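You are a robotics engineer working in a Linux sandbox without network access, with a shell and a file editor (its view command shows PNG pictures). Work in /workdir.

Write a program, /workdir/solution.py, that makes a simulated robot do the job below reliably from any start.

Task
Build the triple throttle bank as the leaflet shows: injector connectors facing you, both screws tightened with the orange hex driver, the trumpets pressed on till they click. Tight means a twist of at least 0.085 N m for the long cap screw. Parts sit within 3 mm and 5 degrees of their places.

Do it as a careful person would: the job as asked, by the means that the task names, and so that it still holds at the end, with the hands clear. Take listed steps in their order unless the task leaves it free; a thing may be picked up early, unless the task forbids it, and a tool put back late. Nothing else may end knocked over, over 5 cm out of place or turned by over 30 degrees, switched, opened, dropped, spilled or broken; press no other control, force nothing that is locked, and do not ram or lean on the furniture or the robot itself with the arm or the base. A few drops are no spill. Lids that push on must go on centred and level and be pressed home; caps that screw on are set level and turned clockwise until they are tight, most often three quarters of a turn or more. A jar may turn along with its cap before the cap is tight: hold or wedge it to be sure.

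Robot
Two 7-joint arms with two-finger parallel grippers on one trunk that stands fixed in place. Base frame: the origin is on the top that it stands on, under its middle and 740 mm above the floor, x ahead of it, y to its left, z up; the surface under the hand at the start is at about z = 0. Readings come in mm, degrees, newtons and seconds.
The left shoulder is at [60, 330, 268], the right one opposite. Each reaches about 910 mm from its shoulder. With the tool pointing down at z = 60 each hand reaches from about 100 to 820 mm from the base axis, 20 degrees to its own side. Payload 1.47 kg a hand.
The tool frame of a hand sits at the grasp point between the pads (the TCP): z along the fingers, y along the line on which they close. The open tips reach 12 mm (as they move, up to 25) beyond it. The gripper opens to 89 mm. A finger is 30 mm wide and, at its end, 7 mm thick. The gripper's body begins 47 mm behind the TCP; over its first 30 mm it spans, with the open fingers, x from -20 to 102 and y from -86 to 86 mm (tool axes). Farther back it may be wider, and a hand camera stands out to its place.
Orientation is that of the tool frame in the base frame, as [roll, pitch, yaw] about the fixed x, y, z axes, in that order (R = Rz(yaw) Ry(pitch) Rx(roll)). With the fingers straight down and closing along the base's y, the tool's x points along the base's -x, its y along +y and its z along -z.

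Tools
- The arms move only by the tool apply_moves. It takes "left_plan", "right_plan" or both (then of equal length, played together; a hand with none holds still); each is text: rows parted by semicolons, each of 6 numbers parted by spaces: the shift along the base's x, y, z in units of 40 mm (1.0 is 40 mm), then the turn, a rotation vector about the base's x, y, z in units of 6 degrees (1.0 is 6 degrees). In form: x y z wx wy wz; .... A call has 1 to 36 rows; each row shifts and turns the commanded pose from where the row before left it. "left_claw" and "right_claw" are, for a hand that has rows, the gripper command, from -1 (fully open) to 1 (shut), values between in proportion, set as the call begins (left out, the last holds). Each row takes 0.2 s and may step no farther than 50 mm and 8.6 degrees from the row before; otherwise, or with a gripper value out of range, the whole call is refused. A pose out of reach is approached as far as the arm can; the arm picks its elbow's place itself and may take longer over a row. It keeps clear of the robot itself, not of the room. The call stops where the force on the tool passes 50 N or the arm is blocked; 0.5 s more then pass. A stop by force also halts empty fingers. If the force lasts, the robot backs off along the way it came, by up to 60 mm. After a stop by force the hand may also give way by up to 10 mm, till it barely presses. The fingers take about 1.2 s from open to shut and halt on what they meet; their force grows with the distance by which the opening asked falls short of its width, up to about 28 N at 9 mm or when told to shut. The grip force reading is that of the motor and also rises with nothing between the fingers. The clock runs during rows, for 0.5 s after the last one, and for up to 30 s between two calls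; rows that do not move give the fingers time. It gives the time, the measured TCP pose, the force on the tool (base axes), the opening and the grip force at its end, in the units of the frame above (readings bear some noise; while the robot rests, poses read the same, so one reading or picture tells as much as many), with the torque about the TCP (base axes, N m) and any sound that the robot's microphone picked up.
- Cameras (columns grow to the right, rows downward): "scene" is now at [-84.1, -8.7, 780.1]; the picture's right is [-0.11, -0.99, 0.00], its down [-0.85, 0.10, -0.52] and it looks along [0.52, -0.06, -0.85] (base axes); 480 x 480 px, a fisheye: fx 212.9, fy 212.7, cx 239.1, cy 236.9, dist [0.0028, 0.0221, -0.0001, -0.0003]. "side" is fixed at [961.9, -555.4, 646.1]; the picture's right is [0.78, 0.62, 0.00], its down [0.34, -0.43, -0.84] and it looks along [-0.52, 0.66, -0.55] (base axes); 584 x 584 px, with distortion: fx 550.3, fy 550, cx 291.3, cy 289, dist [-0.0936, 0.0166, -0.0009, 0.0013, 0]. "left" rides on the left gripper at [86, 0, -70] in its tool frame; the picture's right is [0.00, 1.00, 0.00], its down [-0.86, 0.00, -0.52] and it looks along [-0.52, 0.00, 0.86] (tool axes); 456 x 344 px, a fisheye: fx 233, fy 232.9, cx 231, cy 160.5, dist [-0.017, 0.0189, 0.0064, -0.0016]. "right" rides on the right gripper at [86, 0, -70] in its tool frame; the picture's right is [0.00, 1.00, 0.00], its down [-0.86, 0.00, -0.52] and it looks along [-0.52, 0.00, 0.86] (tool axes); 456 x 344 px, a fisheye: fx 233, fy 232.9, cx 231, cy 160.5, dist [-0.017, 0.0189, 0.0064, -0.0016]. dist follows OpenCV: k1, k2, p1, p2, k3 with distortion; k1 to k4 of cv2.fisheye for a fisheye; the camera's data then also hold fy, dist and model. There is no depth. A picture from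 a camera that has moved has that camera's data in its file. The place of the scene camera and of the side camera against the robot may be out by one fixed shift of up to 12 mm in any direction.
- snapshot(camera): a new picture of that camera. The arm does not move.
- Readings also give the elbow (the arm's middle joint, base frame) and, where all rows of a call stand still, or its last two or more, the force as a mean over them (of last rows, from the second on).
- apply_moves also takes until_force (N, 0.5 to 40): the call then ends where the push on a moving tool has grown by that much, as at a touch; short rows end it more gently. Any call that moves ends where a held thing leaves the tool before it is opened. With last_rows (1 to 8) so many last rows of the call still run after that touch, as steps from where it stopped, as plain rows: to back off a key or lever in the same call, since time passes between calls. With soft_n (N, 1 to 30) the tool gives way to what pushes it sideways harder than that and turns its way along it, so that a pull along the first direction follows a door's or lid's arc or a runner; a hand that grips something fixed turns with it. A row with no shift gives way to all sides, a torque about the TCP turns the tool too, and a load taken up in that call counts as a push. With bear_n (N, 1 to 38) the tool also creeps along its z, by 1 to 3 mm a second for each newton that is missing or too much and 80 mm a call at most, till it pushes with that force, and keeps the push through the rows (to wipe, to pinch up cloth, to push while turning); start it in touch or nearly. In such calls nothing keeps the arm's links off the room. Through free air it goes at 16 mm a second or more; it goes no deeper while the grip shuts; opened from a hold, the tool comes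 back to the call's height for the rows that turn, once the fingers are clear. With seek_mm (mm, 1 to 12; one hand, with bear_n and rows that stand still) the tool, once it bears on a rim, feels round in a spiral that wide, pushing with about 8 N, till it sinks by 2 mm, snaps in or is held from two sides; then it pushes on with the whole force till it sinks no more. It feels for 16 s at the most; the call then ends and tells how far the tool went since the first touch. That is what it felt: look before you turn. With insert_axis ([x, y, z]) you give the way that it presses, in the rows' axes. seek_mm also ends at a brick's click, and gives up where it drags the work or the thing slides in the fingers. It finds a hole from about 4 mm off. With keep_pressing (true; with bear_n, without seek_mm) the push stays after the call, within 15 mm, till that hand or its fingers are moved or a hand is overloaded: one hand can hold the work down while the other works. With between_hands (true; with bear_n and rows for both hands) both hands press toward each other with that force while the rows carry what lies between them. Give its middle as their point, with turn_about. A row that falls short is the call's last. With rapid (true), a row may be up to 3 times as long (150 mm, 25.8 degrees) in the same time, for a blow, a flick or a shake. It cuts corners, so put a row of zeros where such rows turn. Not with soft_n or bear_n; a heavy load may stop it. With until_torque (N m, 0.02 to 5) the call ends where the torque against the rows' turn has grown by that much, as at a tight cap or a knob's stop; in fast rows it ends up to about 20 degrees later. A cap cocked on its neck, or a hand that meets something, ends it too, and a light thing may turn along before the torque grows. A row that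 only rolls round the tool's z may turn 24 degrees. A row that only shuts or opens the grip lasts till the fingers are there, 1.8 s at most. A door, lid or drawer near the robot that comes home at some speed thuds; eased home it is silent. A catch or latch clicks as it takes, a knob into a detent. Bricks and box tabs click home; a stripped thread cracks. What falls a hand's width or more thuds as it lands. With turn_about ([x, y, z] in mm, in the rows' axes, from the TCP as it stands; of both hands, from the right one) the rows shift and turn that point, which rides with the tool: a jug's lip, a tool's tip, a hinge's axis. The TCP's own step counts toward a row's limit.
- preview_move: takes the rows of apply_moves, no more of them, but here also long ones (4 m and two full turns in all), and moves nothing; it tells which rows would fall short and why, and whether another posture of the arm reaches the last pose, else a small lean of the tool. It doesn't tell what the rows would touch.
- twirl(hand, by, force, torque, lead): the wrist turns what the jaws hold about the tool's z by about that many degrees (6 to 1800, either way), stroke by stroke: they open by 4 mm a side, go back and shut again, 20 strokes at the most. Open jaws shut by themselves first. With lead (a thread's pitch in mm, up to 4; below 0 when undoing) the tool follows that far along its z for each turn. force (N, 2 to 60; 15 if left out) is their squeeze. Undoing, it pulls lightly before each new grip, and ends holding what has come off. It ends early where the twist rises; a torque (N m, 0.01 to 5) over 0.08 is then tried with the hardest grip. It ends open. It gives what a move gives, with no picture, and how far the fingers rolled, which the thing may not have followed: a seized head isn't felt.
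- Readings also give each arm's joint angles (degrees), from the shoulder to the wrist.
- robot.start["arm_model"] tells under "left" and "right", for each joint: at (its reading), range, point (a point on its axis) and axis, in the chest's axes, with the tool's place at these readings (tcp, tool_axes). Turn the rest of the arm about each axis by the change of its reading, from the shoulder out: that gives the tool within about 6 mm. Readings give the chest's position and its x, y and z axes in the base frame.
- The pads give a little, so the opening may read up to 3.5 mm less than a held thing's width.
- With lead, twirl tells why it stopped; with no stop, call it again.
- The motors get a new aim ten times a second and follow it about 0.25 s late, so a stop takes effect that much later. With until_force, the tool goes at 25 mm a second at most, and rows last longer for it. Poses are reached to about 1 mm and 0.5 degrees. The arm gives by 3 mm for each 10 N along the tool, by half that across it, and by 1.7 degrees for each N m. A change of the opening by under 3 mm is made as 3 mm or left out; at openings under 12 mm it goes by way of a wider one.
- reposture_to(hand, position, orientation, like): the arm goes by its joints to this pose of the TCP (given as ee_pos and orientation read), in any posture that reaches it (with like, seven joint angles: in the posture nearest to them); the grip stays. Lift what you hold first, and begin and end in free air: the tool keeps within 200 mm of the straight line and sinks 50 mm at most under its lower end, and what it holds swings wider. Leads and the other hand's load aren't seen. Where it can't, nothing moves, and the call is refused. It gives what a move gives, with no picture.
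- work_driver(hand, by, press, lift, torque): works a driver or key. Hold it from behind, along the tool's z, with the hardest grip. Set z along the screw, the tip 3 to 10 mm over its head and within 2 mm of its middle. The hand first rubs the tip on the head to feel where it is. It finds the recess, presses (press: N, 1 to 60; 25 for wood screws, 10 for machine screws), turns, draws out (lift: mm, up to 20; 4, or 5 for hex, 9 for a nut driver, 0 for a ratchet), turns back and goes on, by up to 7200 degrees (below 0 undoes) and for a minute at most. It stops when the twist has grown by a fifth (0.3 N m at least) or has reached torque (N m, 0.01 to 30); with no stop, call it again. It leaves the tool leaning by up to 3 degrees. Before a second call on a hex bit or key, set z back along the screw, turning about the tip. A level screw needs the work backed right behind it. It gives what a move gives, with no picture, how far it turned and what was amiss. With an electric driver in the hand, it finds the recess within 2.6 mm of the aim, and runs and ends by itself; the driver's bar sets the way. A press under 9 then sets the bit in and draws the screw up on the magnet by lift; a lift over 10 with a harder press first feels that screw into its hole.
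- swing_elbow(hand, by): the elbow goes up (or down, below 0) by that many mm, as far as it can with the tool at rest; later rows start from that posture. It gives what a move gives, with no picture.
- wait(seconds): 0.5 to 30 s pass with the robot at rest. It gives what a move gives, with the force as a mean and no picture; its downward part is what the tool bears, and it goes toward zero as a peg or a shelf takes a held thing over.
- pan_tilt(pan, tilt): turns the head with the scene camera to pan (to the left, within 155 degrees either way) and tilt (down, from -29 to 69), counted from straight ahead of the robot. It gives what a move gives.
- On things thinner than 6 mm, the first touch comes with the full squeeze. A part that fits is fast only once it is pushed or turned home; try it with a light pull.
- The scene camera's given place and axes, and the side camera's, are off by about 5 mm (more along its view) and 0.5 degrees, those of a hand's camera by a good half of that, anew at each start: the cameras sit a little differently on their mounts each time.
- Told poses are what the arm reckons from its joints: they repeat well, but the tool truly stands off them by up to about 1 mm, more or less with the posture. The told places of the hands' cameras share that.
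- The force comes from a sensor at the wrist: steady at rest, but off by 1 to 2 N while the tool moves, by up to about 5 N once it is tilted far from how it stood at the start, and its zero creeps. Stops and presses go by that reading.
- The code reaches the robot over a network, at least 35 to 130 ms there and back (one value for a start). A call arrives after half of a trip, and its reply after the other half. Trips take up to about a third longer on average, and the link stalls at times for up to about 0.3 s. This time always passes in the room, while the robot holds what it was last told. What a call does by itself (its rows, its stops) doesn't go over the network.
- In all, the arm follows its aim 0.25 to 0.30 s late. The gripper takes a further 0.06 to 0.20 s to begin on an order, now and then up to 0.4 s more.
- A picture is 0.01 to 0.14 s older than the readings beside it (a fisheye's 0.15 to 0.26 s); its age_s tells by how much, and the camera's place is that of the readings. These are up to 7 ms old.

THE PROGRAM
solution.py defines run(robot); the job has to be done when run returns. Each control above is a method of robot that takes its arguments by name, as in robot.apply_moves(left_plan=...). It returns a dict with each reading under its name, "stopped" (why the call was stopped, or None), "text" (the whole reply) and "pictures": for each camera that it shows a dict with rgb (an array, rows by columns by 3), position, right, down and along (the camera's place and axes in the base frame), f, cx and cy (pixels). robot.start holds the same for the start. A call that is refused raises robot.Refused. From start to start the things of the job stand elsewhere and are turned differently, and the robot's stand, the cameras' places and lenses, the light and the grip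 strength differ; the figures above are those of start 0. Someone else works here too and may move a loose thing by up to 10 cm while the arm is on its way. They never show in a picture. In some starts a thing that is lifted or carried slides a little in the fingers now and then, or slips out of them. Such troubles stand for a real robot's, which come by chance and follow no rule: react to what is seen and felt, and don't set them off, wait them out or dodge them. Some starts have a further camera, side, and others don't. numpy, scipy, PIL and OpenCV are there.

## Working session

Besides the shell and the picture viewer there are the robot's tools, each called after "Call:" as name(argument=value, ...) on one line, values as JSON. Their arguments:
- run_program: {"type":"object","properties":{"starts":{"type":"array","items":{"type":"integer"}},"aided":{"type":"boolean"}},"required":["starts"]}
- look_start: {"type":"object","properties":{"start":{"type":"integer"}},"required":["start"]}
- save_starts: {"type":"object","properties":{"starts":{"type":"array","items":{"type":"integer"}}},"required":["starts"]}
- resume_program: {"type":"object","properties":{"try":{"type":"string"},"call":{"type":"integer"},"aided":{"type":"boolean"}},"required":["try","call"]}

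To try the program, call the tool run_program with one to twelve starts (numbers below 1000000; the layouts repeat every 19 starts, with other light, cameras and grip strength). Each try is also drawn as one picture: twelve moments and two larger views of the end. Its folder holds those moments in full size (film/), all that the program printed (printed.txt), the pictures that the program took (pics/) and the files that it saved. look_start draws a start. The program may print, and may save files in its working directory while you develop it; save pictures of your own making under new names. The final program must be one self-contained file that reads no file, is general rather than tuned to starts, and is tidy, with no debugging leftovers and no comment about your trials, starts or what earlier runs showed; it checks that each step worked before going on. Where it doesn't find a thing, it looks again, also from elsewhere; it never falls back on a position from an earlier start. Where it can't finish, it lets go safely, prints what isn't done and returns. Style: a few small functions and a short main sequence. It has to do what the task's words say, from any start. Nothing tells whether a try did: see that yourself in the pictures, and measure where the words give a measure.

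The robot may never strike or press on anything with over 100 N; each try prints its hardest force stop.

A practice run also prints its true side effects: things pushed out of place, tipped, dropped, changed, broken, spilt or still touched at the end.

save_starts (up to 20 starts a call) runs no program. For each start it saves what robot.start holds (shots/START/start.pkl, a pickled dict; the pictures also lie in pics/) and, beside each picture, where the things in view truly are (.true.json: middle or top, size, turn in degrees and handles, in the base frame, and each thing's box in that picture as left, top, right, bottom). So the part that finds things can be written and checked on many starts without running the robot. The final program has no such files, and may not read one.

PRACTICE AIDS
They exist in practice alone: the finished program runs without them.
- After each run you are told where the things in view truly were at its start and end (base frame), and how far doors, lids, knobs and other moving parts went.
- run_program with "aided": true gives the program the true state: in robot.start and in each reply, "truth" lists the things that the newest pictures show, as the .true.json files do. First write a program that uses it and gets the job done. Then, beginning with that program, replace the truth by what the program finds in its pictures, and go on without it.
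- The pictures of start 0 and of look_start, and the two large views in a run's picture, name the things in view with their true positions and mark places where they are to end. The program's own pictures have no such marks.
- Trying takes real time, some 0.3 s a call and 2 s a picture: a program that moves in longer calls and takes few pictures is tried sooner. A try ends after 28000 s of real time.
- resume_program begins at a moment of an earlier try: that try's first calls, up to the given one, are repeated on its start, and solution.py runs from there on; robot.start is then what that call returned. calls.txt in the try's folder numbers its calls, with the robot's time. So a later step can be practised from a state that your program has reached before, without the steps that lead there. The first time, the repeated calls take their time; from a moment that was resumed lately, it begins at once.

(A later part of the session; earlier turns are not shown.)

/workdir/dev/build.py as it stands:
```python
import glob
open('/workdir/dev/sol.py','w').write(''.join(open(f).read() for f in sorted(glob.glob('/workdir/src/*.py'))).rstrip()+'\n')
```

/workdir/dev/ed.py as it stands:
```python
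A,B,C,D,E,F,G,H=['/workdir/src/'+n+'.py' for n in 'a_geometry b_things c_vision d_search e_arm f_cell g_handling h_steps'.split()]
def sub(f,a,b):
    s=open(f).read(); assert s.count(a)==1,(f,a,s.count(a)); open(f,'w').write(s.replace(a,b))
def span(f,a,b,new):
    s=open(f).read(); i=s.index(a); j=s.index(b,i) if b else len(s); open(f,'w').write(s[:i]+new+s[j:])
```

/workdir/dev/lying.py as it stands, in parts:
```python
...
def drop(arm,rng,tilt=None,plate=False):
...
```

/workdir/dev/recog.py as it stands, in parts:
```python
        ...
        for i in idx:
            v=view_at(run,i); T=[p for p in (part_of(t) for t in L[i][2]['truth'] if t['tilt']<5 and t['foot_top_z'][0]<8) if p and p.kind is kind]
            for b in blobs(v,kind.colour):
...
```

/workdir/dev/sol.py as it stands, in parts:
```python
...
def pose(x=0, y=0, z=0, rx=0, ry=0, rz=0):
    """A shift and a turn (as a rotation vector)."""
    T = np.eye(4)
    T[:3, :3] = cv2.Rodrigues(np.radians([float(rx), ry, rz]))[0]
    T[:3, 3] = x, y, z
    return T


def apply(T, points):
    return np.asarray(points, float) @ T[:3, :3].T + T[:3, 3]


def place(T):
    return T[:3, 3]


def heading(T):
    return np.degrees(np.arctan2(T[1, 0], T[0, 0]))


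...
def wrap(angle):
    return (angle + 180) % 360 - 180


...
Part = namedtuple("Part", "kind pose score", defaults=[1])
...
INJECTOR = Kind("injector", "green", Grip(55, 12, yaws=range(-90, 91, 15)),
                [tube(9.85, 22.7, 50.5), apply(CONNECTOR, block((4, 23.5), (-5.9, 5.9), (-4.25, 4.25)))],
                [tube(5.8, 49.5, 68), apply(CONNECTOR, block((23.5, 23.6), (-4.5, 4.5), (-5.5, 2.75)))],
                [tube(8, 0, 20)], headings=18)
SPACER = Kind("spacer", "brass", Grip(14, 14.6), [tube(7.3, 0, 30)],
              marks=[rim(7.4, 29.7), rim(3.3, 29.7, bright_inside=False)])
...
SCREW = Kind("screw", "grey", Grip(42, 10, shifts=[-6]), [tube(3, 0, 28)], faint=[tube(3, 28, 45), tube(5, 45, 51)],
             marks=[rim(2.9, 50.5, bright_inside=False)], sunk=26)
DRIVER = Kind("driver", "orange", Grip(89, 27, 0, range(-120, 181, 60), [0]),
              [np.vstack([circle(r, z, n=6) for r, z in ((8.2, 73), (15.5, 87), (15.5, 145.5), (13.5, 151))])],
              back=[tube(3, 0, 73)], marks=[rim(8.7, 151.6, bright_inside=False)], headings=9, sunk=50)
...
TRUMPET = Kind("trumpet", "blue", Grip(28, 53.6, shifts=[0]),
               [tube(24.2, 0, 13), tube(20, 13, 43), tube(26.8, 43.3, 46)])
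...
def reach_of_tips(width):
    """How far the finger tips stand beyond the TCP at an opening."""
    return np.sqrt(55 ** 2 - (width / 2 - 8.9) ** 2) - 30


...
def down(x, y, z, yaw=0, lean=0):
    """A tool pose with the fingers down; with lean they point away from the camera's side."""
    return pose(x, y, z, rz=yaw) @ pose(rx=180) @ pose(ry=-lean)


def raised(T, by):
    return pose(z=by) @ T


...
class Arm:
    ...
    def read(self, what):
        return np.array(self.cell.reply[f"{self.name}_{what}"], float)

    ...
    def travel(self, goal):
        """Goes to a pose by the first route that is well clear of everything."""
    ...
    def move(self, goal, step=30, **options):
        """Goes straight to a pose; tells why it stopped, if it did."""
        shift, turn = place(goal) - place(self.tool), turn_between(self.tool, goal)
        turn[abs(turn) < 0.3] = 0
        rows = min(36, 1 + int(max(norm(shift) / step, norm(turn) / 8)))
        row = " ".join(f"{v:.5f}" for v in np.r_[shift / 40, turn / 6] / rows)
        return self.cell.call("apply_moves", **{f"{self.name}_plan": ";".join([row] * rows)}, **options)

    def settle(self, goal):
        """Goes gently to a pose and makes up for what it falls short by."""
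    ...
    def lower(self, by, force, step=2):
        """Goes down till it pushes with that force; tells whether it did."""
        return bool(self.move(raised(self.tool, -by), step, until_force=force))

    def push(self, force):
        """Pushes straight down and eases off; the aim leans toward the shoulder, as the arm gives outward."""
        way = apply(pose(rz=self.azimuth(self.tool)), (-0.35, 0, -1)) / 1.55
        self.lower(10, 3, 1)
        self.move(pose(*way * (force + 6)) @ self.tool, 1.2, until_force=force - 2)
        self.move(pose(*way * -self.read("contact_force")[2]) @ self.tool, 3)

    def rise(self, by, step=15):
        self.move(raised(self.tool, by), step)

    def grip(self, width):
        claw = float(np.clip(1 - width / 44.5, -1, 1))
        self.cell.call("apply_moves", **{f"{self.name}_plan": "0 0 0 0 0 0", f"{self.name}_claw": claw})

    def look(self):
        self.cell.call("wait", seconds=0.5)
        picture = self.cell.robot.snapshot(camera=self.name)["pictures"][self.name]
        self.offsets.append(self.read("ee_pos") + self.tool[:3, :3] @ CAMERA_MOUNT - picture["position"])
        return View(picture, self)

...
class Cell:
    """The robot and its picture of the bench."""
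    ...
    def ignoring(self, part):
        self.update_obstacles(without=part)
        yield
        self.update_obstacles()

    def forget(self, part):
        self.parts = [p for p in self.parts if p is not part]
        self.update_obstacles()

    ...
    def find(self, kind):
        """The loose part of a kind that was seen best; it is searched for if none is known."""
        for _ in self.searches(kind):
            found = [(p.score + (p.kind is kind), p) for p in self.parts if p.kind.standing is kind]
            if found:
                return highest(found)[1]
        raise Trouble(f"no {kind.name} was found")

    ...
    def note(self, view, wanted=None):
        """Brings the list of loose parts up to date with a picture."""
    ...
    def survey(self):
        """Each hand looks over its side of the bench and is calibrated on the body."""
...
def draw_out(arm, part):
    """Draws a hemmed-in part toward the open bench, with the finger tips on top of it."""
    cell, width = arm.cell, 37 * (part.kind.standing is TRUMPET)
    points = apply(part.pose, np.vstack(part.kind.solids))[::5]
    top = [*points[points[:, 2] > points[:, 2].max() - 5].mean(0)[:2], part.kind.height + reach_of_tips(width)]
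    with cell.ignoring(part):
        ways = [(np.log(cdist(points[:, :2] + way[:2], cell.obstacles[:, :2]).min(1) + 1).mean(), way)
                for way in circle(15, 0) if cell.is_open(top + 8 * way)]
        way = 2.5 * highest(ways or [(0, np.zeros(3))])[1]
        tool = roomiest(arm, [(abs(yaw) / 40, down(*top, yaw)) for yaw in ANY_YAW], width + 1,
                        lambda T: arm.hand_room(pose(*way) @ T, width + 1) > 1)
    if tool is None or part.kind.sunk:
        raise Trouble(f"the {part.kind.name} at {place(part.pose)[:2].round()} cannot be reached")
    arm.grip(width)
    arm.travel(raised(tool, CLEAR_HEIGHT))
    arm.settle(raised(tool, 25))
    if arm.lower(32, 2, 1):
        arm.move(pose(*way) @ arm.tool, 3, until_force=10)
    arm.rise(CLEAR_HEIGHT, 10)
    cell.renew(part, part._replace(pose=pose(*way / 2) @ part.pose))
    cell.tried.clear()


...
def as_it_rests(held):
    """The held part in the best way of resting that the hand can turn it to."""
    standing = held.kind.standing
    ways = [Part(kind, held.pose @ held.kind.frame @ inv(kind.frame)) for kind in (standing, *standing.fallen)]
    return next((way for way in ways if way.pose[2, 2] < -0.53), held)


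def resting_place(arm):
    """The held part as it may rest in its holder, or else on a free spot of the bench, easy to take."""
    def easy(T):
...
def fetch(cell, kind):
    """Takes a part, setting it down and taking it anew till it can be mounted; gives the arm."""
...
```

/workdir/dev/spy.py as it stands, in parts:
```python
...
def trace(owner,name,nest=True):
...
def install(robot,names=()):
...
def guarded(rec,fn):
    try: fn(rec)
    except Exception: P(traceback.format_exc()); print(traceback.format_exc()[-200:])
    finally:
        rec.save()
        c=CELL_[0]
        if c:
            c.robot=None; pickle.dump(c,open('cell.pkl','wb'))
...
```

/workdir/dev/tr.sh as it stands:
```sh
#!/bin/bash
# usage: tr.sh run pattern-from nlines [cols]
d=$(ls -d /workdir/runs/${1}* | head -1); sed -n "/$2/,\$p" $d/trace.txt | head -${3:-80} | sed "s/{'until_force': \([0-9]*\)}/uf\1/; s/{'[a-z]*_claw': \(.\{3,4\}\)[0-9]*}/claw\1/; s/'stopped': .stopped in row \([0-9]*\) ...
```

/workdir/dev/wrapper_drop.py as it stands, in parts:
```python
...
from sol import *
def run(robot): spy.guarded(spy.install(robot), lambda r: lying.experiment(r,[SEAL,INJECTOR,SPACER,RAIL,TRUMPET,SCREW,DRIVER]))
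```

```bash
cd /workdir && cat > dev/e5.py <<'E'
"""Does a drag by the finger tips work?"""
import sol, spy, lying, numpy as np
from sol import *
def truth(cell,kind,near):
    cell.arm.look(); T=[t for t in cell.robot.log[-1][2]['truth'] if t['name'].endswith(kind.name)]
    return min(T,key=lambda t:norm(np.array(t['centre'][:2])-near[:2]))
def go(robot):
    cell=Cell(robot); cell.survey(); rng=np.random.default_rng(3)
    for kind in (INJECTOR,SPACER,TRUMPET,DRIVER):
        arm=fetch(cell,kind); lying.drop(arm,rng); arm.held=None
        t=truth(cell,kind,place(arm.tool)); arm.grip(0); print(kind.name,t['centre'],t['tilt'],t['yaw'])
        for force,ang in ((3,0),(6,180),(12,90),(6,270),(20,0)):
            c=np.array(t['centre']); way=apply(pose(rz=ang),(25,0,0))
            top=c.copy()
            if kind is DRIVER:
                cell.note(arm.look(),DRIVER); top=place(cell.find(DRIVER).pose)
            T=down(*top[:2],t['foot_top_z'][1]+24.3+8,ang+90 if ang<180 else ang-270)
            arm.travel(raised(T,60)); arm.settle(T); arm.lower(25,force,1); f0=arm.read('contact_force')
            arm.move(pose(*way)@arm.tool,3,until_force=15); f1=arm.read('contact_force'); arm.rise(60)
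            arm.travel(down(*c[:2],150)); u=truth(cell,kind,c); print(' ',force,ang,f0,f1,np.array(u['centre'])-c,u['yaw']); t=u
def run(robot): spy.guarded(spy.install(robot),go)
E
cat > solution.py <<'E'
import sys; sys.path.insert(0,'/workdir/dev')
from e5 import run
E
```

```text
(no output)
```

Call:
run_program(starts=[4], aided=true)

```text
start 4: the program ran to its end; ended at 270 s after 177 calls; force stops 0; side effects: none; picture: runs/044_start4/film.png
truly, at the start (base frame, mm): seat seal middle [599.0, -99.0, 6.0], turned 42.0 degrees; rail injector middle [447.0, -211.0, 34.0], turned 135.0 degrees; seat seal middle [575.0, -480.0, 6.0], turned 2.0 degrees; rail injector middle [333.0, -167.0, 34.0], turned 47.0 degrees; seat seal middle [566.0, -172.0, 6.0], turned -50.0 degrees; rail injector middle [476.0, -459.0, 34.0], turned 70.0 degrees; rail spacer middle [542.0, -32.0, 15.0], turned -157.0 degrees; rail spacer middle [526.0, -317.0, 15.0], turned -35.0 degrees; fuel rail middle [574.0, 114.0, 16.0], turned 88.0 degrees; long cap screw middle [490.0, 203.0, 30.0], turned 90.0 degrees; long cap screw middle [490.0, 247.0, 30.0], turned 90.0 degrees; intake trumpet middle [372.0, 252.0, 23.0], turned -99.0 degrees; intake trumpet middle [563.0, 434.0, 23.0], turned -134.0 degrees; intake trumpet middle [424.0, 331.0, 23.0], turned -167.0 degrees; triple bank leaflet middle [185.0, -23.0, 133.0], turned 88.0 degrees; large hex driver middle [570.0, 325.0, 80.0], turned 90.0 degrees
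truly, at the end (base frame, mm): 
injector [454.0, -388.0, 9.0] 90 -1.0
  3 0 [ 0.4 -0.1  0.4] [ 0.2 -0.2  0.1] [-1. -1.  0.] 0.0
  6 180 [ 0.5 -0.1  0.6] [0.4 0.1 0.2] [0. 0. 0.] 0.0
  12 90 [-0.5 -0.1  3.1] [ 0.7 -0.3 -0.1] [0. 0. 0.] 0.0
  6 270 [ 0.5 -0.3  0.2] [ 0.4  0.  -0.1] [ 0. -3.  0.] 0.0
  20 0 [0.2 0.1 0.9] [0.3 0.  0.2] [-7.  0.  0.] 1.0
name,t['centre'],t['tilt'],t['yaw'])
  File "/workdir/dev/e5.py", line 6, in truth
    return min(T,key=lambda t:norm(np.array(t['centre'][:2])-near[:2]))
ValueError: min() iterable argument is empty
```

```bash
cd /workdir/dev && ./tr.sh 044 'DROP injector' 44 130 | grep -v "repos"
```

```text
DROP injector 
#88 117s r [484.4 -375.9 88.7 h109.4 t40.8] F [-0.6 -0.6  0.1] w 12.0 uf8 
#89 119s r [484.4 -376.1 89.1 h109.4 t40.7] F [-0.6 -0.4  0.4] w 23.7 claw0.46 
#91 122s r [484.4 -376.1 179.4 h109.5 t40.7] F [-0.4 -0.3  0.4] w 23.7  
#92 124s r [484.4 -376.2 179.2 h109.4 t40.7] F [-0.5 -0.4  0.4] w 0.0 claw1.0 
#95 look
#96 130s r [485.5 -376.7 189.5 h-0.1] F [ 0.4 -0.1  0. ] w 0.0 claw1.0 
#98 136s r [454.4 -389.0 53.2 h90.1] F [0.4 0.1 0.5] w 0.0 uf8 
#99 137s r [453.9 -387.6 53.3 h90.2] F [0.3 0.1 0.1] w 0.0 uf8 
#100 140s r [454.4 -387.4 43.4 h90.1] F [ 0.4 -0.1  0.4] w 0.0 uf3 {TOUCH r13}
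#101 142s r [478.9 -387.5 43.2 h90.1] F [ 0.2 -0.2  0.1] w 0.0 uf15 
#102 144s r [479.2 -387.4 103.5 h90.1] F [ 0.1 -0.2  0.1] w 0.0  
#105 look TRUE injector [453.0, -389.0, 9.0] y0.0 t90
#107 154s r [453.1 -389.7 53.4 h-89.8] F [0.6 0.  0.4] w 0.0 uf8 
#108 155s r [453.4 -388.7 53.7 h-89.8] F [ 0.4 -0.1  0.1] w 0.0 uf8 
#109 155s r [453.4 -388.9 53.7 h-89.8] F [ 0.3 -0.2  0.1] w 0.0 uf8 
#110 159s r [453.8 -388.5 43.2 h-89.8 t0.5] F [ 0.5 -0.1  0.6] w 0.0 uf6 {TOUCH r14}
#111 161s r [427.6 -389.1 43.6 h-89.8 t0.5] F [0.4 0.1 0.2] w 0.0 uf15 
#112 163s r [428.0 -388.9 103.5 h-89.8 t0.6] F [0.3 0.2 0.2] w 0.0  
#115 look TRUE injector [453.0, -389.0, 9.0] y0.0 t90
#117 174s r [453.6 -389.1 53.5 h-179.9] F [0.3 0.3 0.2] w 0.0 uf8 
#118 175s r [453.5 -389.3 53.6 h-179.9] F [0.5 0.1 0.1] w 0.0 uf8 
#119 176s r [452.3 -389.4 53.7 h-179.9] F [0.5 0.3 0.3] w 0.0 uf8 
#120 177s r [452.4 -389.4 53.7 h-179.9] F [ 0.6  0.3 -0.1] w 0.0 uf8 
#121 177s r [453.6 -389.4 52.6 h-179.9] F [0.3 0.1 0.1] w 0.0 uf8 
#122 182s r [456.5 -388.8 43.6 h-179.9 t0.6] F [-0.5 -0.1  3.1] w 0.0 uf12 {TOUCH r17}
#123 184s r [456.7 -363.3 43.2 h-179.9 t0.5] F [ 0.7 -0.3 -0.1] w 0.0 uf15 
#124 186s r [456.4 -363.5 103.0 h-179.9 t0.6] F [ 0.4  0.5 -0.2] w 0.0  
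#127 look TRUE injector [453.0, -389.0, 9.0] y0.0 t90
#129 195s r [453.0 -389.7 53.2 h0.0] F [0.5 0.  0. ] w 0.0 uf8 
```

```bash
cd /workdir && cat > dev/e5.py <<'E'
"""Does a drag by the finger tips work?"""
import sol, spy, lying, numpy as np
from sol import *
def seen(cell,kind):
    for p in [p for p in cell.parts if p.kind.standing is kind and p.kind is not kind]: cell.forget(p)
    cell.note(cell.arm.look(),kind); P=[p for p in cell.parts if p.kind.standing is kind and p.kind is not kind]
    return min(P,key=lambda p:norm(place(p.pose)-place(cell.arm.tool))) if P else None
def go(robot):
    cell=Cell(robot); cell.survey(); rng=np.random.default_rng(3)
    for kind in (INJECTOR,SPACER,TRUMPET,DRIVER,SCREW):
        arm=fetch(cell,kind); lying.drop(arm,rng); arm.held=None; arm.grip(0)
        part=seen(cell,kind); print(kind.name,part and part.kind.name)
        for depth,ang in ((2,0),(2,90),(4,180),(4,270),(7,90)):
            if not part: break
            points=apply(part.pose,np.vstack(part.kind.solids))
            top=[*points[points[:,2]>points[:,2].max()-2].mean(0)[:2],part.kind.height+reach_of_tips(0)]
            way=apply(pose(rz=heading(part.pose)+ang),(25,0,0))
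            T=down(*top,wrap(2*(heading(part.pose)+90))/2)
            try:
                with cell.ignoring(part): arm.travel(raised(T,60))
                arm.settle(raised(T,10)); arm.lower(20,3,1); arm.rise(-depth,1); f0=arm.read('contact_force')
                arm.move(pose(*way)@arm.tool,3,until_force=15); f1=arm.read('contact_force'); arm.rise(80)
                arm.travel(down(*(top+way/2)[:2],150))
            except Trouble as e: print(e); arm.rise(60); continue
            new=seen(cell,kind); print(' ',depth,ang,f0,f1,new and (place(new.pose)-place(part.pose))@part.pose[:3,:3]); part=new
def run(robot): spy.guarded(spy.install(robot),go)
E
```

```text
(no output)
```

Call:
run_program(starts=[4], aided=true)

```text
start 4: the program ran to its end; ended at 432 s after 304 calls; force stops 0; side effects: none; picture: runs/045_start4/film.png
truly, at the start (base frame, mm): seat seal middle [599.0, -99.0, 6.0], turned 42.0 degrees; rail injector middle [447.0, -211.0, 34.0], turned 135.0 degrees; seat seal middle [575.0, -480.0, 6.0], turned 2.0 degrees; rail injector middle [333.0, -167.0, 34.0], turned 47.0 degrees; seat seal middle [566.0, -172.0, 6.0], turned -50.0 degrees; rail injector middle [476.0, -459.0, 34.0], turned 70.0 degrees; rail spacer middle [542.0, -32.0, 15.0], turned -157.0 degrees; rail spacer middle [526.0, -317.0, 15.0], turned -35.0 degrees; fuel rail middle [574.0, 114.0, 16.0], turned 88.0 degrees; long cap screw middle [490.0, 203.0, 30.0], turned 90.0 degrees; long cap screw middle [490.0, 247.0, 30.0], turned 90.0 degrees; intake trumpet middle [372.0, 252.0, 23.0], turned -99.0 degrees; intake trumpet middle [563.0, 434.0, 23.0], turned -134.0 degrees; intake trumpet middle [424.0, 331.0, 23.0], turned -167.0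 degrees; triple bank leaflet middle [185.0, -23.0, 133.0], turned 88.0 degrees; large hex driver middle [570.0, 325.0, 80.0], turned 90.0 degrees
truly, at the end (base frame, mm): 
injector None
spacer None
trumpet None
driver fallen driver
  2 0 [-1.8 -0.5  3.9] [0.4 0.1 2.9] [44.1  0.1 -0. ]
  2 90 [0.2 0.2 2.8] [-0.3 -1.2  3.1] [-0.4 23.4  0. ]
  4 180 [-1.7 -1.   6.8] [2.2 1.4 5.4] [-6.7 -2.4 -0. ]
  4 270 [-2.8 -1.3  7.5] [-2.   1.   6.3] [  0.1 -24.6  -0. ]
  7 90 [-3.8 -0.1 11.3] [ 0.9 -3.2  9.8] [ 1.3 23.1  0. ]
screw None
```

```bash
cd /workdir && python3 - <<'E'
s=open('dev/e5.py').read()
s=s.replace("    cell.note(cell.arm.look(),kind); P=","    cell.arm.grip(89); cell.note(cell.arm.look(),kind); cell.arm.grip(0); P=")
s=s.replace("(INJECTOR,SPACER,TRUMPET,DRIVER,SCREW)","(INJECTOR,SPACER,TRUMPET,SEAL,RAIL,SCREW)").replace("((2,0),(2,90),(4,180),(4,270),(7,90))","((2,0),(2,90),(3,180),(3,270))")
open('dev/e5.py','w').write(s)
E
```

```text
(no output)
```

Call:
run_program(starts=[4], aided=true)

```text
start 4: the program ran to its end; ended at 753 s after 486 calls; force stops 0; side effects: none; picture: runs/046_start4/film.png
truly, at the start (base frame, mm): seat seal middle [599.0, -99.0, 6.0], turned 42.0 degrees; rail injector middle [447.0, -211.0, 34.0], turned 135.0 degrees; seat seal middle [575.0, -480.0, 6.0], turned 2.0 degrees; rail injector middle [333.0, -167.0, 34.0], turned 47.0 degrees; seat seal middle [566.0, -172.0, 6.0], turned -50.0 degrees; rail injector middle [476.0, -459.0, 34.0], turned 70.0 degrees; rail spacer middle [542.0, -32.0, 15.0], turned -157.0 degrees; rail spacer middle [526.0, -317.0, 15.0], turned -35.0 degrees; fuel rail middle [574.0, 114.0, 16.0], turned 88.0 degrees; long cap screw middle [490.0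, 203.0, 30.0], turned 90.0 degrees; long cap screw middle [490.0, 247.0, 30.0], turned 90.0 degrees; intake trumpet middle [372.0, 252.0, 23.0], turned -99.0 degrees; intake trumpet middle [563.0, 434.0, 23.0], turned -134.0 degrees; intake trumpet middle [424.0, 331.0, 23.0], turned -167.0 degrees; triple bank leaflet middle [185.0, -23.0, 133.0], turned 88.0 degrees; large hex driver middle [570.0, 325.0, 80.0], turned 90.0 degrees
truly, at the end (base frame, mm): seat seal middle [599.0, -99.0, 6.0], turned 42.0 degrees; rail injector middle [446.0, -399.0, 9.0], turned 21.0 degrees; seat seal middle [575.0, -480.0, 6.0], turned 2.0 degrees; rail injector middle [333.0, -167.0, 34.0], turned 47.0 degrees; seat seal middle [431.0, -197.0, 6.0], turned -180.0 degrees; rail injector middle [476.0, -459.0, 34.0], turned 70.0 degrees; rail spacer middle [542.0, -32.0, 15.0], turned -157.0 degrees; rail spacer middle [510.0, -132.0, 7.0], turned -90.0 degrees; fuel rail middle [540.0, 163.0, 22.0], turned -171.0 degrees; long cap screw middle [383.0, 184.0, 4.0], turned 151.0 degrees; long cap screw middle [490.0, 247.0, 30.0], turned 90.0 degrees; intake trumpet middle [372.0, 252.0, 23.0], turned -99.0 degrees; intake trumpet middle [563.0, 434.0, 23.0], turned -134.0 degrees; intake trumpet middle [504.0, 327.0, 26.0], turned 49.0 degrees; large hex driver middle [570.0, 325.0, 80.0], turned 90.0 degrees; triple bank leaflet middle [185.0, -23.0, 133.0], turned 88.0 degrees
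injector fallen injector
  2 0 [ 0.1 -0.1  4.7] [-0.2  1.2  4.7] [24.5  0.4 -0. ]
  2 90 [-0.1  1.2  4.7] [-1.2 -0.6  5.3] [ 0.6 19.9 -0. ]
  3 180 [-1.3  0.4  6.8] [ 1.1 -2.   5.9] [-24.4  -6.9   0. ]
  3 270 [-0.5  1.5  6.6] [2.  0.7 5.3] [ -0.2 -25.6   0. ]
spacer fallen spacer
  2 0 [ 0.3 -1.1  3.7] [ 2.2 -0.2  3.1] [-4.6  0.8  0. ]
  2 90 [-0.8 -0.6  4.5] [0.2 0.2 4.8] [ 1.3 14.2  0. ]
  3 180 [-0.8 -1.4  5.9] [ 1.5 -0.4  2.4] [-20.6  -0.1   0. ]
  3 270 [-0.7 -0.1  5.3] [-0.5  1.5  5.7] [ -0.3 -13.6  -0. ]
trumpet fallen trumpet
  2 0 [-1.6 -0.6  4.4] [-0.5 -0.1 -0.1] None
seal fallen seal
  2 0 [-0.8  0.   3.8] [ 0.2 -0.1  0.1] None
rail fallen rail
  2 0 [-0.7  0.4  0. ] [-0.6  0.4  0.2] [-0.5 -0.2  0.1]
  2 90 [-0.5  0.2  0.2] [-1.3  0.3  0.6] [0.3 7.3 5.1]
  3 180 [-0.5  0.2  0.3] [-0.5  0.3  0.4] [ 0.4 -1.2 -2.6]
  3 270 [-1.6  0.9  5.7] [0.6 1.  2.8] [  2.7 -18.7  -0.5]
screw None
```

```bash
cd /workdir/dev && python3 - <<'E'
from ed import *
sub(G,'''    if arm.lower(32, 2, 1):
        arm.move(pose(*way) @ arm.tool, 3, until_force=10)
''','''    if arm.lower(23 + part.kind.height, 3, 1):
        arm.rise(-2, 1)
        arm.move(pose(*way) @ arm.tool, 3, until_force=12)
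''')
sub(G,'''    """The held part in the best way of resting that the hand can turn it to."""
    standing = held.kind.standing
    ways = [Part(kind, held.pose @ held.kind.frame @ inv(kind.frame)) for kind in (standing, *standing.fallen)]
''','''    """The held part in the best way of resting that the hand can turn it to.

    The hand is then too low to follow a part right into its holder, so that slides in the last of the way.
    """
    standing, own = held.kind.standing, held.pose @ held.kind.frame
    ways = [Part(standing, own @ pose(z=-13 * (standing.sunk > 0 and standing is not held.kind))),
            *(Part(kind, own @ inv(kind.frame)) for kind in standing.fallen)]
''')
E
python3 build.py; cp wrapper_drop.py ../solution.py; sed -i 's/\[SEAL,INJECTOR,SPACER,RAIL,TRUMPET,SCREW,DRIVER\]/[SCREW,TRUMPET,DRIVER,INJECTOR,SPACER,SEAL,RAIL]/' ../solution.py; cat ../solution.py
```

```text
import sys; sys.path.insert(0,'/workdir/dev')
import sol, spy, lying
from sol import *
def run(robot): spy.guarded(spy.install(robot), lambda r: lying.experiment(r,[SCREW,TRUMPET,DRIVER,INJECTOR,SPACER,SEAL,RAIL]))
```

Call:
run_program(starts=[4,10,13], aided=true)

```text
start 4: the program ran to its end; ended at 3515 s after 2395 calls; force stops 0; side effects: bank seal1 on the floor; bank rail is still touched; picture: runs/047_start4/film.png
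truly, at the start (base frame, mm): seat seal middle [599.0, -99.0, 6.0], turned 42.0 degrees; rail injector middle [447.0, -211.0, 34.0], turned 135.0 degrees; seat seal middle [575.0, -480.0, 6.0], turned 2.0 degrees; rail injector middle [333.0, -167.0, 34.0], turned 47.0 degrees; seat seal middle [566.0, -172.0, 6.0], turned -50.0 degrees; rail injector middle [476.0, -459.0, 34.0], turned 70.0 degrees; rail spacer middle [542.0, -32.0, 15.0], turned -157.0 degrees; rail spacer middle [526.0, -317.0, 15.0], turned -35.0 degrees; fuel rail middle [574.0, 114.0, 16.0], turned 88.0 degrees; long cap screw middle [490.0, 203.0, 30.0], turned 90.0 degrees; long cap screw middle [490.0, 247.0, 30.0], turned 90.0 degrees; intake trumpet middle [372.0, 252.0, 23.0], turned -99.0 degrees; intake trumpet middle [563.0, 434.0, 23.0], turned -134.0 degrees; intake trumpet middle [424.0, 331.0, 23.0], turned -167.0 degrees; triple bank leaflet middle [185.0, -23.0, 133.0], turned 88.0 degrees; large hex driver middle [570.0, 325.0, 80.0], turned 90.0 degrees
truly, at the end (base frame, mm): seat seal middle [1342.0, -724.0, -727.0], turned -61.0 degrees; rail injector middle [447.0, -380.0, 9.0], turned -49.0 degrees; seat seal middle [571.0, -487.0, 6.0], turned -2.0 degrees; rail injector middle [333.0, -167.0, 34.0], turned 47.0 degrees; seat seal middle [561.0, -239.0, 6.0], turned 135.0 degrees; rail injector middle [476.0, -459.0, 34.0], turned 70.0 degrees; rail spacer middle [562.0, -399.0, 15.0], turned 72.0 degrees; rail spacer middle [526.0, -317.0, 15.0], turned -35.0 degrees; fuel rail middle [564.0, 149.0, 194.0], turned -90.0 degrees; long cap screw middle [506.0, 12.0, 4.0], turned 6.0 degrees; long cap screw middle [490.0, 247.0, 30.0], turned 90.0 degrees;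 intake trumpet middle [401.0, 478.0, 23.0], turned 68.0 degrees; intake trumpet middle [563.0, 434.0, 23.0], turned -134.0 degrees; intake trumpet middle [397.0, 343.0, 23.0], turned -160.0 degrees; large hex driver middle [569.0, 325.0, 80.0], turned 17.0 degrees; triple bank leaflet middle [185.0, -23.0, 133.0], turned 88.0 degrees
screw 0 OK 188
Trouble: the fallen screw at [507.  -9.] cannot be reached.
Trouble: the fallen screw at [507.  -9.] cannot be reached.
Trouble: the fallen screw at [507.  -9.] cannot be reached.
screw 1 FAILED 99
Trouble: the fallen trumpet at [518. 312.] cannot be reached.
trumpet 0 OK 250
trumpet 1 OK 36
driver 0 OK 312
Trouble: no driver could be picked up.
Trouble: the left hand met something.
driver 1 OK 464
injector 0 OK 116
Trouble: the right hand has no free way to [ 520. -240.  106.].
Trouble: the injector cannot be got upright into the hand.
Trouble: the injector cannot be got upright into the hand.
injector 1 FAILED 597
Trouble: the spacer cannot be got upright into the hand.
spacer 0 OK 260
spacer 1 OK 147
seal 0 OK 129
seal 1 OK 157
Trouble: there is no room to set the rail down.
Trouble: there is no room to set the rail down.
Trouble: there is no room to set the rail down.
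rail 0 FAILED 87
Trouble: there is no room to set the rail down.
Trouble: there is no room to set the rail down.
Trouble: there is no room to set the rail down.
Trouble: there is no room to set the rail down.

start 10: the program ran to its end; ended at 1961 s after 1475 calls; force stops 0; side effects: none; picture: runs/047_start10/film.png
truly, at the start (base frame, mm): seat seal middle [541.0, -240.0, 6.0], turned -88.0 degrees; rail injector middle [249.0, -178.0, 34.0], turned 154.0 degrees; seat seal middle [193.0, -354.0, 6.0], turned 89.0 degrees; rail injector middle [498.0, -17.0, 34.0], turned -68.0 degrees; seat seal middle [569.0, -290.0, 6.0], turned -114.0 degrees; rail injector middle [300.0, -314.0, 34.0], turned -60.0 degrees; rail spacer middle [573.0, -333.0, 15.0], turned 56.0 degrees; rail spacer middle [501.0, -461.0, 15.0], turned -169.0 degrees; fuel rail middle [604.0, -3.0, 16.0], turned 88.0 degrees; long cap screw middle [490.0, 203.0, 30.0], turned 90.0 degrees; long cap screw middle [490.0, 247.0, 30.0], turned 90.0 degrees; intake trumpet middle [598.0, 170.0, 23.0], turned 25.0 degrees; intake trumpet middle [412.0, 244.0, 23.0], turned 167.0 degrees; intake trumpet middle [361.0, 462.0, 23.0], turned -47.0 degrees; large hex driver middle [570.0, 325.0, 80.0], turned 90.0 degrees; triple bank leaflet middle [232.0, 81.0, 133.0], turned 91.0 degrees
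truly, at the end (base frame, mm): seat seal middle [421.0, -479.0, 6.0], turned 105.0 degrees; rail injector middle [249.0, -178.0, 34.0], turned 154.0 degrees; seat seal middle [193.0, -354.0, 6.0], turned 89.0 degrees; rail injector middle [598.0, -100.0, 9.0], turned 6.0 degrees; seat seal middle [569.0, -290.0, 6.0], turned -114.0 degrees; rail injector middle [508.0, -379.0, 34.0], turned 91.0 degrees; rail spacer middle [481.0, -299.0, 15.0], turned 1.0 degrees; rail spacer middle [501.0, -461.0, 15.0], turned -169.0 degrees; fuel rail middle [573.0, -480.0, 16.0], turned 91.0 degrees; long cap screw middle [490.0, 203.0, 30.0], turned 90.0 degrees; long cap screw middle [457.0, 362.0, 4.0], turned 1.0 degrees; intake trumpet middle [598.0, 170.0, 23.0], turned 25.0 degrees; intake trumpet middle [557.0, 137.0, 25.0], turned -151.0 degrees; intake trumpet middle [361.0, 462.0, 23.0], turned -47.0 degrees; large hex driver middle [571.0, 326.0, 80.0], turned -41.0 degrees
Trouble: the screw at [570. 325.] cannot be reached.
Trouble: the screw at [570. 325.] cannot be reached.
Trouble: the screw at [570. 325.] cannot be reached.
screw 0 FAILED 111
trumpet 0 OK 76
Trouble: the fallen trumpet was missed.
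Trouble: the fallen trumpet was missed.
Trouble: no trumpet was found.
trumpet 1 FAILED 241
driver 0 OK 105
driver 1 OK 133
injector 0 OK 92
injector 1 OK 139
spacer 0 OK 64
spacer 1 OK 92
seal 0 OK 28
seal 1 OK 70
rail 0 OK 26
rail 1 OK 73

start 13: the program ran to its end; ended at 2345 s after 1682 calls; force stops 0; side effects: bank rail is still touched; picture: runs/047_start13/film.png
truly, at the start (base frame, mm): seat seal middle [530.0, -576.0, 6.0], turned 18.0 degrees; rail injector middle [323.0, -315.0, 34.0], turned 47.0 degrees; seat seal middle [585.0, -475.0, 6.0], turned -69.0 degrees; rail injector middle [461.0, -440.0, 34.0], turned 32.0 degrees; seat seal middle [305.0, -433.0, 6.0], turned -150.0 degrees; rail injector middle [314.0, -570.0, 34.0], turned 94.0 degrees; rail spacer middle [404.0, -297.0, 15.0], turned 6.0 degrees; rail spacer middle [438.0, -355.0, 15.0], turned 10.0 degrees; fuel rail middle [558.0, -231.0, 16.0], turned 90.0 degrees; long cap screw middle [490.0, 103.0, 30.0], turned 90.0 degrees; long cap screw middle [490.0, 147.0, 30.0], turned 90.0 degrees; intake trumpet middle [531.0, -14.0, 23.0], turned -94.0 degrees; intake trumpet middle [281.0, 233.0, 23.0], turned 37.0 degrees; intake trumpet middle [395.0, 267.0, 23.0], turned 45.0 degrees; triple bank leaflet middle [223.0, -48.0, 133.0], turned 77.0 degrees; large hex driver middle [570.0, 225.0, 80.0], turned 90.0 degrees
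truly, at the end (base frame, mm): seat seal middle [488.0, -214.0, 18.0], turned -90.0 degrees; rail injector middle [323.0, -315.0, 34.0], turned 47.0 degrees; seat seal middle [588.0, -479.0, 6.0], turned -72.0 degrees; rail injector middle [461.0, -310.0, 14.0], turned 109.0 degrees; seat seal middle [305.0, -433.0, 6.0], turned -150.0 degrees; rail injector middle [314.0, -570.0, 34.0], turned 94.0 degrees; rail spacer middle [404.0, -297.0, 15.0], turned 6.0 degrees; rail spacer middle [508.0, -237.0, 7.0], turned 173.0 degrees; fuel rail middle [589.0, -324.0, 282.0], turned -165.0 degrees; long cap screw middle [458.0, 255.0, 4.0], turned 117.0 degrees; long cap screw middle [490.0, 147.0, 30.0], turned 90.0 degrees; intake trumpet middle [540.0, -420.0, 23.0], turned 139.0 degrees; intake trumpet middle [281.0, 233.0, 23.0], turned 37.0 degrees; intake trumpet middle [395.0, 267.0, 23.0], turned 45.0 degrees; large hex driver middle [569.0, 224.0, 80.0], turned 131.0 degrees
Trouble: the screw at [570. 225.] cannot be reached.
Trouble: the screw at [570. 225.] cannot be reached.
Trouble: the screw at [570. 225.] cannot be reached.
screw 0 FAILED 27
Trouble: the trumpet slipped out of the fingers.
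trumpet 0 OK 161
trumpet 1 OK 82
driver 0 OK 138
driver 1 OK 221
Trouble: the driver does not go in.
Trouble: the right hand met something.
injector 0 OK 186
Trouble: no injector could be picked up.
Trouble: the right hand met something.
Trouble: the right hand met something.
injector 1 FAILED 351
spacer 0 OK 98
Trouble: the fallen spacer at [ 506. -248.] cannot be reached.
Trouble: the fallen spacer at [ 510. -228.] cannot be reached.
Trouble: the fallen spacer at [ 507. -248.] cannot be reached.
spacer 1 FAILED 12
seal 0 OK 33
Trouble: the seal at [ 485. -217.] cannot be reached.
Trouble: the seal at [ 486. -216.] cannot be reached.
Trouble: the seal at [ 486. -216.] cannot be reached.
seal 1 FAILED 14
Trouble: there is no room to set the rail down.
Trouble: there is no room to set the rail down.
Trouble: there is no room to set the rail down.
Trouble: there is no room to set the rail down.
Trouble: there is no room to set the rail down.
```

```bash
cd /workdir/dev && cat > sm.sh <<'E'
#!/bin/bash
# usage: sm.sh run kind nlines [from]: compact view of a drop experiment
d=$(ls -d /workdir/runs/${1}* | head -1); awk -v k="$2" '/^KIND/{on=($2==k)} on' $d/trace.txt | grep -E "DROP|STATE|RESULT|> take|> draw_out|< plan_grasp|< sight|< resting_place|PRINT|limit|leant" | sed 's/^ *//; s/fallen /f./; s/\.[0-9]\b//g; s/< plan_grasp/pg/; s/< resting_place/rest/; s/> take \(.\)[a-z]* \([^]]*]\).*/take \1 \2/' | sed -n "${4:-1},\$p" | head -${3:-60} | cut -c1-120 | paste -sd'|' | sed 's/|\(DROP\|PRINT\|RESULT\|< sight\)/\n\1/g'
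E
./sm.sh 047_start4 injector 60; ./sm.sh 047_start4 spacer 34; ./sm.sh 047_start4 rail 20;  ./sm.sh 047_start13 rail 12
```

```text
< sight injector[440 -217 0 h45] s0.52|pg ([0 0 79 h-30] True)|take r injector[441 -217 0 h44]
DROP injector |STATE [([527, -287, 9], 90), ([333, -167, 34], 0), ([476, -459, 34], 0)]
< sight f.injector[522 -294 -0 h-124] s0.51|pg ([-9 -0 28 h0 t12] False)|take r f.injector[522 -293 0 h-126]|rest f.injector[480 -260 0 h0] s1.00
< sight f.injector[479 -259 -0 h-0] s0.55|pg ([3 -0 29 h0 t38] False)|take r f.injector[480 -259 -0 h-0]|rest injector[540 -400 0 h-0] s1.00
< sight injector[539 -399 0 h-6] s0.54|pg ([0 0 79 h0] True)|take r injector[539 -399 -0 h-8]
RESULT injector True
DROP injector plate|STATE [([577, -80, 12], 104), ([333, -167, 34], 0), ([476, -459, 34], 0)]
< sight f.injector[576 -82 0 h-41] s0.48|pg (None False)|> draw_out right f.injector[576 -82 0 h-41] s0.48
< sight f.injector[555 -93 -0 h-172] s0.42|pg ([0 0 25 h180] False)|take r f.injector[558 -93 -0 h-172]|rest f.injector[520 -240 0 h15] s1.00
PRINT Trouble: the right hand has no free way to [ 520. -240.  106.].|rest f.injector[520 -240 0 h15] s1.00
< sight f.injector[521 -240 0 h14] s0.55|pg ([-0 -0 25 h-0] False)|take r f.injector[522 -240 0 h14]|rest f.injector[480 -380 0 h15] s1.00
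< sight f.injector[480 -379 0 h14] s0.55|pg ([3 -0 29 h0 t38] False)|take r f.injector[480 -380 0 h13]|rest injector[540 -400 0 h-0] s1.00
< sight f.injector[565 -455 0 h-72] s0.45|pg ([0 -0 25 h-0] False)|take r f.injector[565 -451 0 h-73]|rest f.injector[500 -240 0 h-0] s1.00
< sight f.injector[504 -239 0 h1] s0.53|pg ([3 -0 29 h0 t38] False)|take r f.injector[504 -240 0 h0]|rest injector[540 -400 -0 h0] s1.00
< sight f.injector[578 -454 0 h-43] s0.46|pg ([-9 0 28 h-0 t12] False)|take r f.injector[578 -454 0 h-45]|rest f.injector[500 -240 -0 h-0] s1.00
PRINT Trouble: the injector cannot be got upright into the hand.
< sight f.injector[500 -240 -0 h0] s0.49|pg ([3 0 29 h-0 t38] False)|take r f.injector[501 -239 0 h-1]|rest injector[540 -400 0 h-0] s1.00
< sight f.injector[552 -334 0 h75] s0.47|pg (None False)|> draw_out right f.injector[552 -334 0 h75] s0.47
< sight f.injector[584 -318 -0 h74] s0.44|pg ([3 -0 29 h0 t38] False)|take r f.injector[585 -319 0 h75]|rest injector[520 -240 -0 h-0] s1.00
< sight spacer[547 -34 -0 h-0] s0.61|pg ([-0 -0 39 h15] True)|take r spacer[548 -34 -0 h-0]
DROP spacer |STATE [([538, -358, 7], 90), ([526, -317, 15], 0)]
< sight f.spacer[538 -348 -0 h85] s0.64|pg ([-0 0 26 h0] False)|take r f.spacer[538 -348 -0 h85]|rest f.spacer[480 -380 0 h0] s1.00
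< sight f.spacer[460 -379 -0 h-179] s0.56|pg ([-0 -0 26 h-180] False)|take r f.spacer[460 -380 -0 h-179]|rest f.spacer[480 -380 0 h15] s1.00
< sight f.spacer[459 -384 -0 h-165] s0.55|pg ([3 -0 29 h180 t24] False)|take r f.spacer[460 -385 -0 h-165]|rest f.spacer[560 -400 0 h60] s1.00
< sight f.spacer[550 -418 -0 h-119] s0.64|pg ([0 -0 26 h0] False)|take r f.spacer[550 -418 -0 h-119]|rest f.spacer[480 -380 0 h-0] s1.00
< sight f.spacer[479 -380 -0 h0] s0.59|pg ([3 0 29 h0 t38] False)|take r f.spacer[479 -380 -0 h0]|rest spacer[540 -420 -0 h-0] s1.00
PRINT Trouble: the spacer cannot be got upright into the hand.
< sight spacer[541 -420 -0 h0] s0.61|pg ([-0 0 39 h0] True)|take r spacer[541 -420 0 h0]
RESULT spacer True
DROP spacer plate|STATE [([504, -154, 7], 90), ([526, -317, 15], 0)]
< sight f.spacer[502 -164 -0 h-91] s0.65|pg (None False)
< sight rail[592 47 -0 h0] s0.56|pg ([-0 -0 42 h-90] True)|take l rail[592 47 -0 h0]
DROP rail |STATE [([431, 265, 22], 95)]
< sight f.rail[455 282 -3 h146] s0.50|pg ([-0 -0 49 h180] False)|take l f.rail[455 282 -0 h146]|rest f.rail[560 120 0 h-0] s1.00
< sight f.rail[559 120 -1 h0 t0] s0.58|pg ([3 -0 52 h0 t38] False)|take l f.rail[560 119 0 h0]
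PRINT Trouble: there is no room to set the rail down.
PRINT Trouble: there is no room to set the rail down.
PRINT Trouble: there is no room to set the rail down.
RESULT rail False
PRINT Trouble: there is no room to set the rail down.
PRINT Trouble: there is no room to set the rail down.
PRINT Trouble: there is no room to set the rail down.
PRINT Trouble: there is no room to set the rail down.
< sight f.rail[546 -207 -8 h173 t2] s0.43|pg ([-0 0 49 h-180 t2] False)|take r f.rail[548 -207 -1 h173 t0]|rest f.rail[560 -320 -0 h-75] s1.00
< sight f.rail[553 -321 -6 h-75 t2] s0.37|pg ([3 1 52 h-1 t38] False)
< sight f.rail[553 -323 -14 h-75 t2] s0.36|pg ([-0 1 49 h0 t2] False)
< sight f.rail[552 -320 -8 h-75 t3] s0.37|pg ([0 1 49 h180 t3] False)
< sight f.rail[556 -322 -10 h-75 t0] s0.41|pg ([3 -0 52 h0 t38] False)
```

```bash
cd /workdir/dev && cat slips.py | head -20; ls ../runs | tr '\n' ' ' | cut -c1-1500; grep -l "slipped out" ../runs/0[0-3]*/printed.txt | tr '\n' ' '
```

```text
"""Lists slides and drops per run from the HELD lines and the truth."""
import sys,re,glob
for d in sorted(sum([glob.glob(f'/workdir/runs/{a}*') for a in sys.argv[1:]],[])):
    out=[];n=0;L=open(d+'/trace.txt').read().split('\n')
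    for i,l in enumerate(L):
        m=re.search(r'#(\d+) HELD (\w+) err\(tool\) \[(.*?)\] tilt (\d+) dyaw (\S*) w (\S+)',l)
        if m:
            n+=1; e=[float(x) for x in m[3].split()]
            if max(map(abs,e))>2.4 or int(m[4])>(3 if m[2]=='driver' else 1):
                s=L[i+1].strip()
                out.append(f'   #{m[1]} {m[2]} err {e} tilt {m[4]} w{m[6]} | {s[:50]}')
    print(d.split('/')[-1],n,'holds'); print('\n'.join(out))
002_start0 003_start0 004_start0 005_start17 005_start4 006_start4 007_start4 008_start4 009_start0 009_start1 009_start10 009_start13 009_start14 009_start15 009_start18 009_start2 009_start3 009_start5 009_start6 009_start7 010_start0 011_start3 012_start4 013_start4 014_start4 015_start4 016_start4 017_start4 018_start4 019_start4 020_start4 021_start4 022_start4 023_start4 024_start0 024_start1 024_start10 024_start3 025_start0 026_start0 026_start1 026_start10 026_start3 027_start10 028_start10 029_start10 030_start0 031_start0 032_start0 033_start0 034_start1 034_start11 034_start8 034_start9 035_start1 035_start12 035_start16 035_start2 035_start7 035_start8 036_start2 036_start7 036_start8 036_start9 037_start10 037_start4 038_start10 038_start4 039_start19 039_start26 040_start4 041_start4 042_start4 043_start4 044_start4 045_start4 046_start4 047_start10 047_start13 047_start4 
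../runs/026_start1/printed.txt ../runs/034_start1/printed.txt ../runs/034_start9/printed.txt ../runs/035_start1/printed.txt ../runs/035_start7/printed.txt ../runs/036_start7/printed.txt 
```

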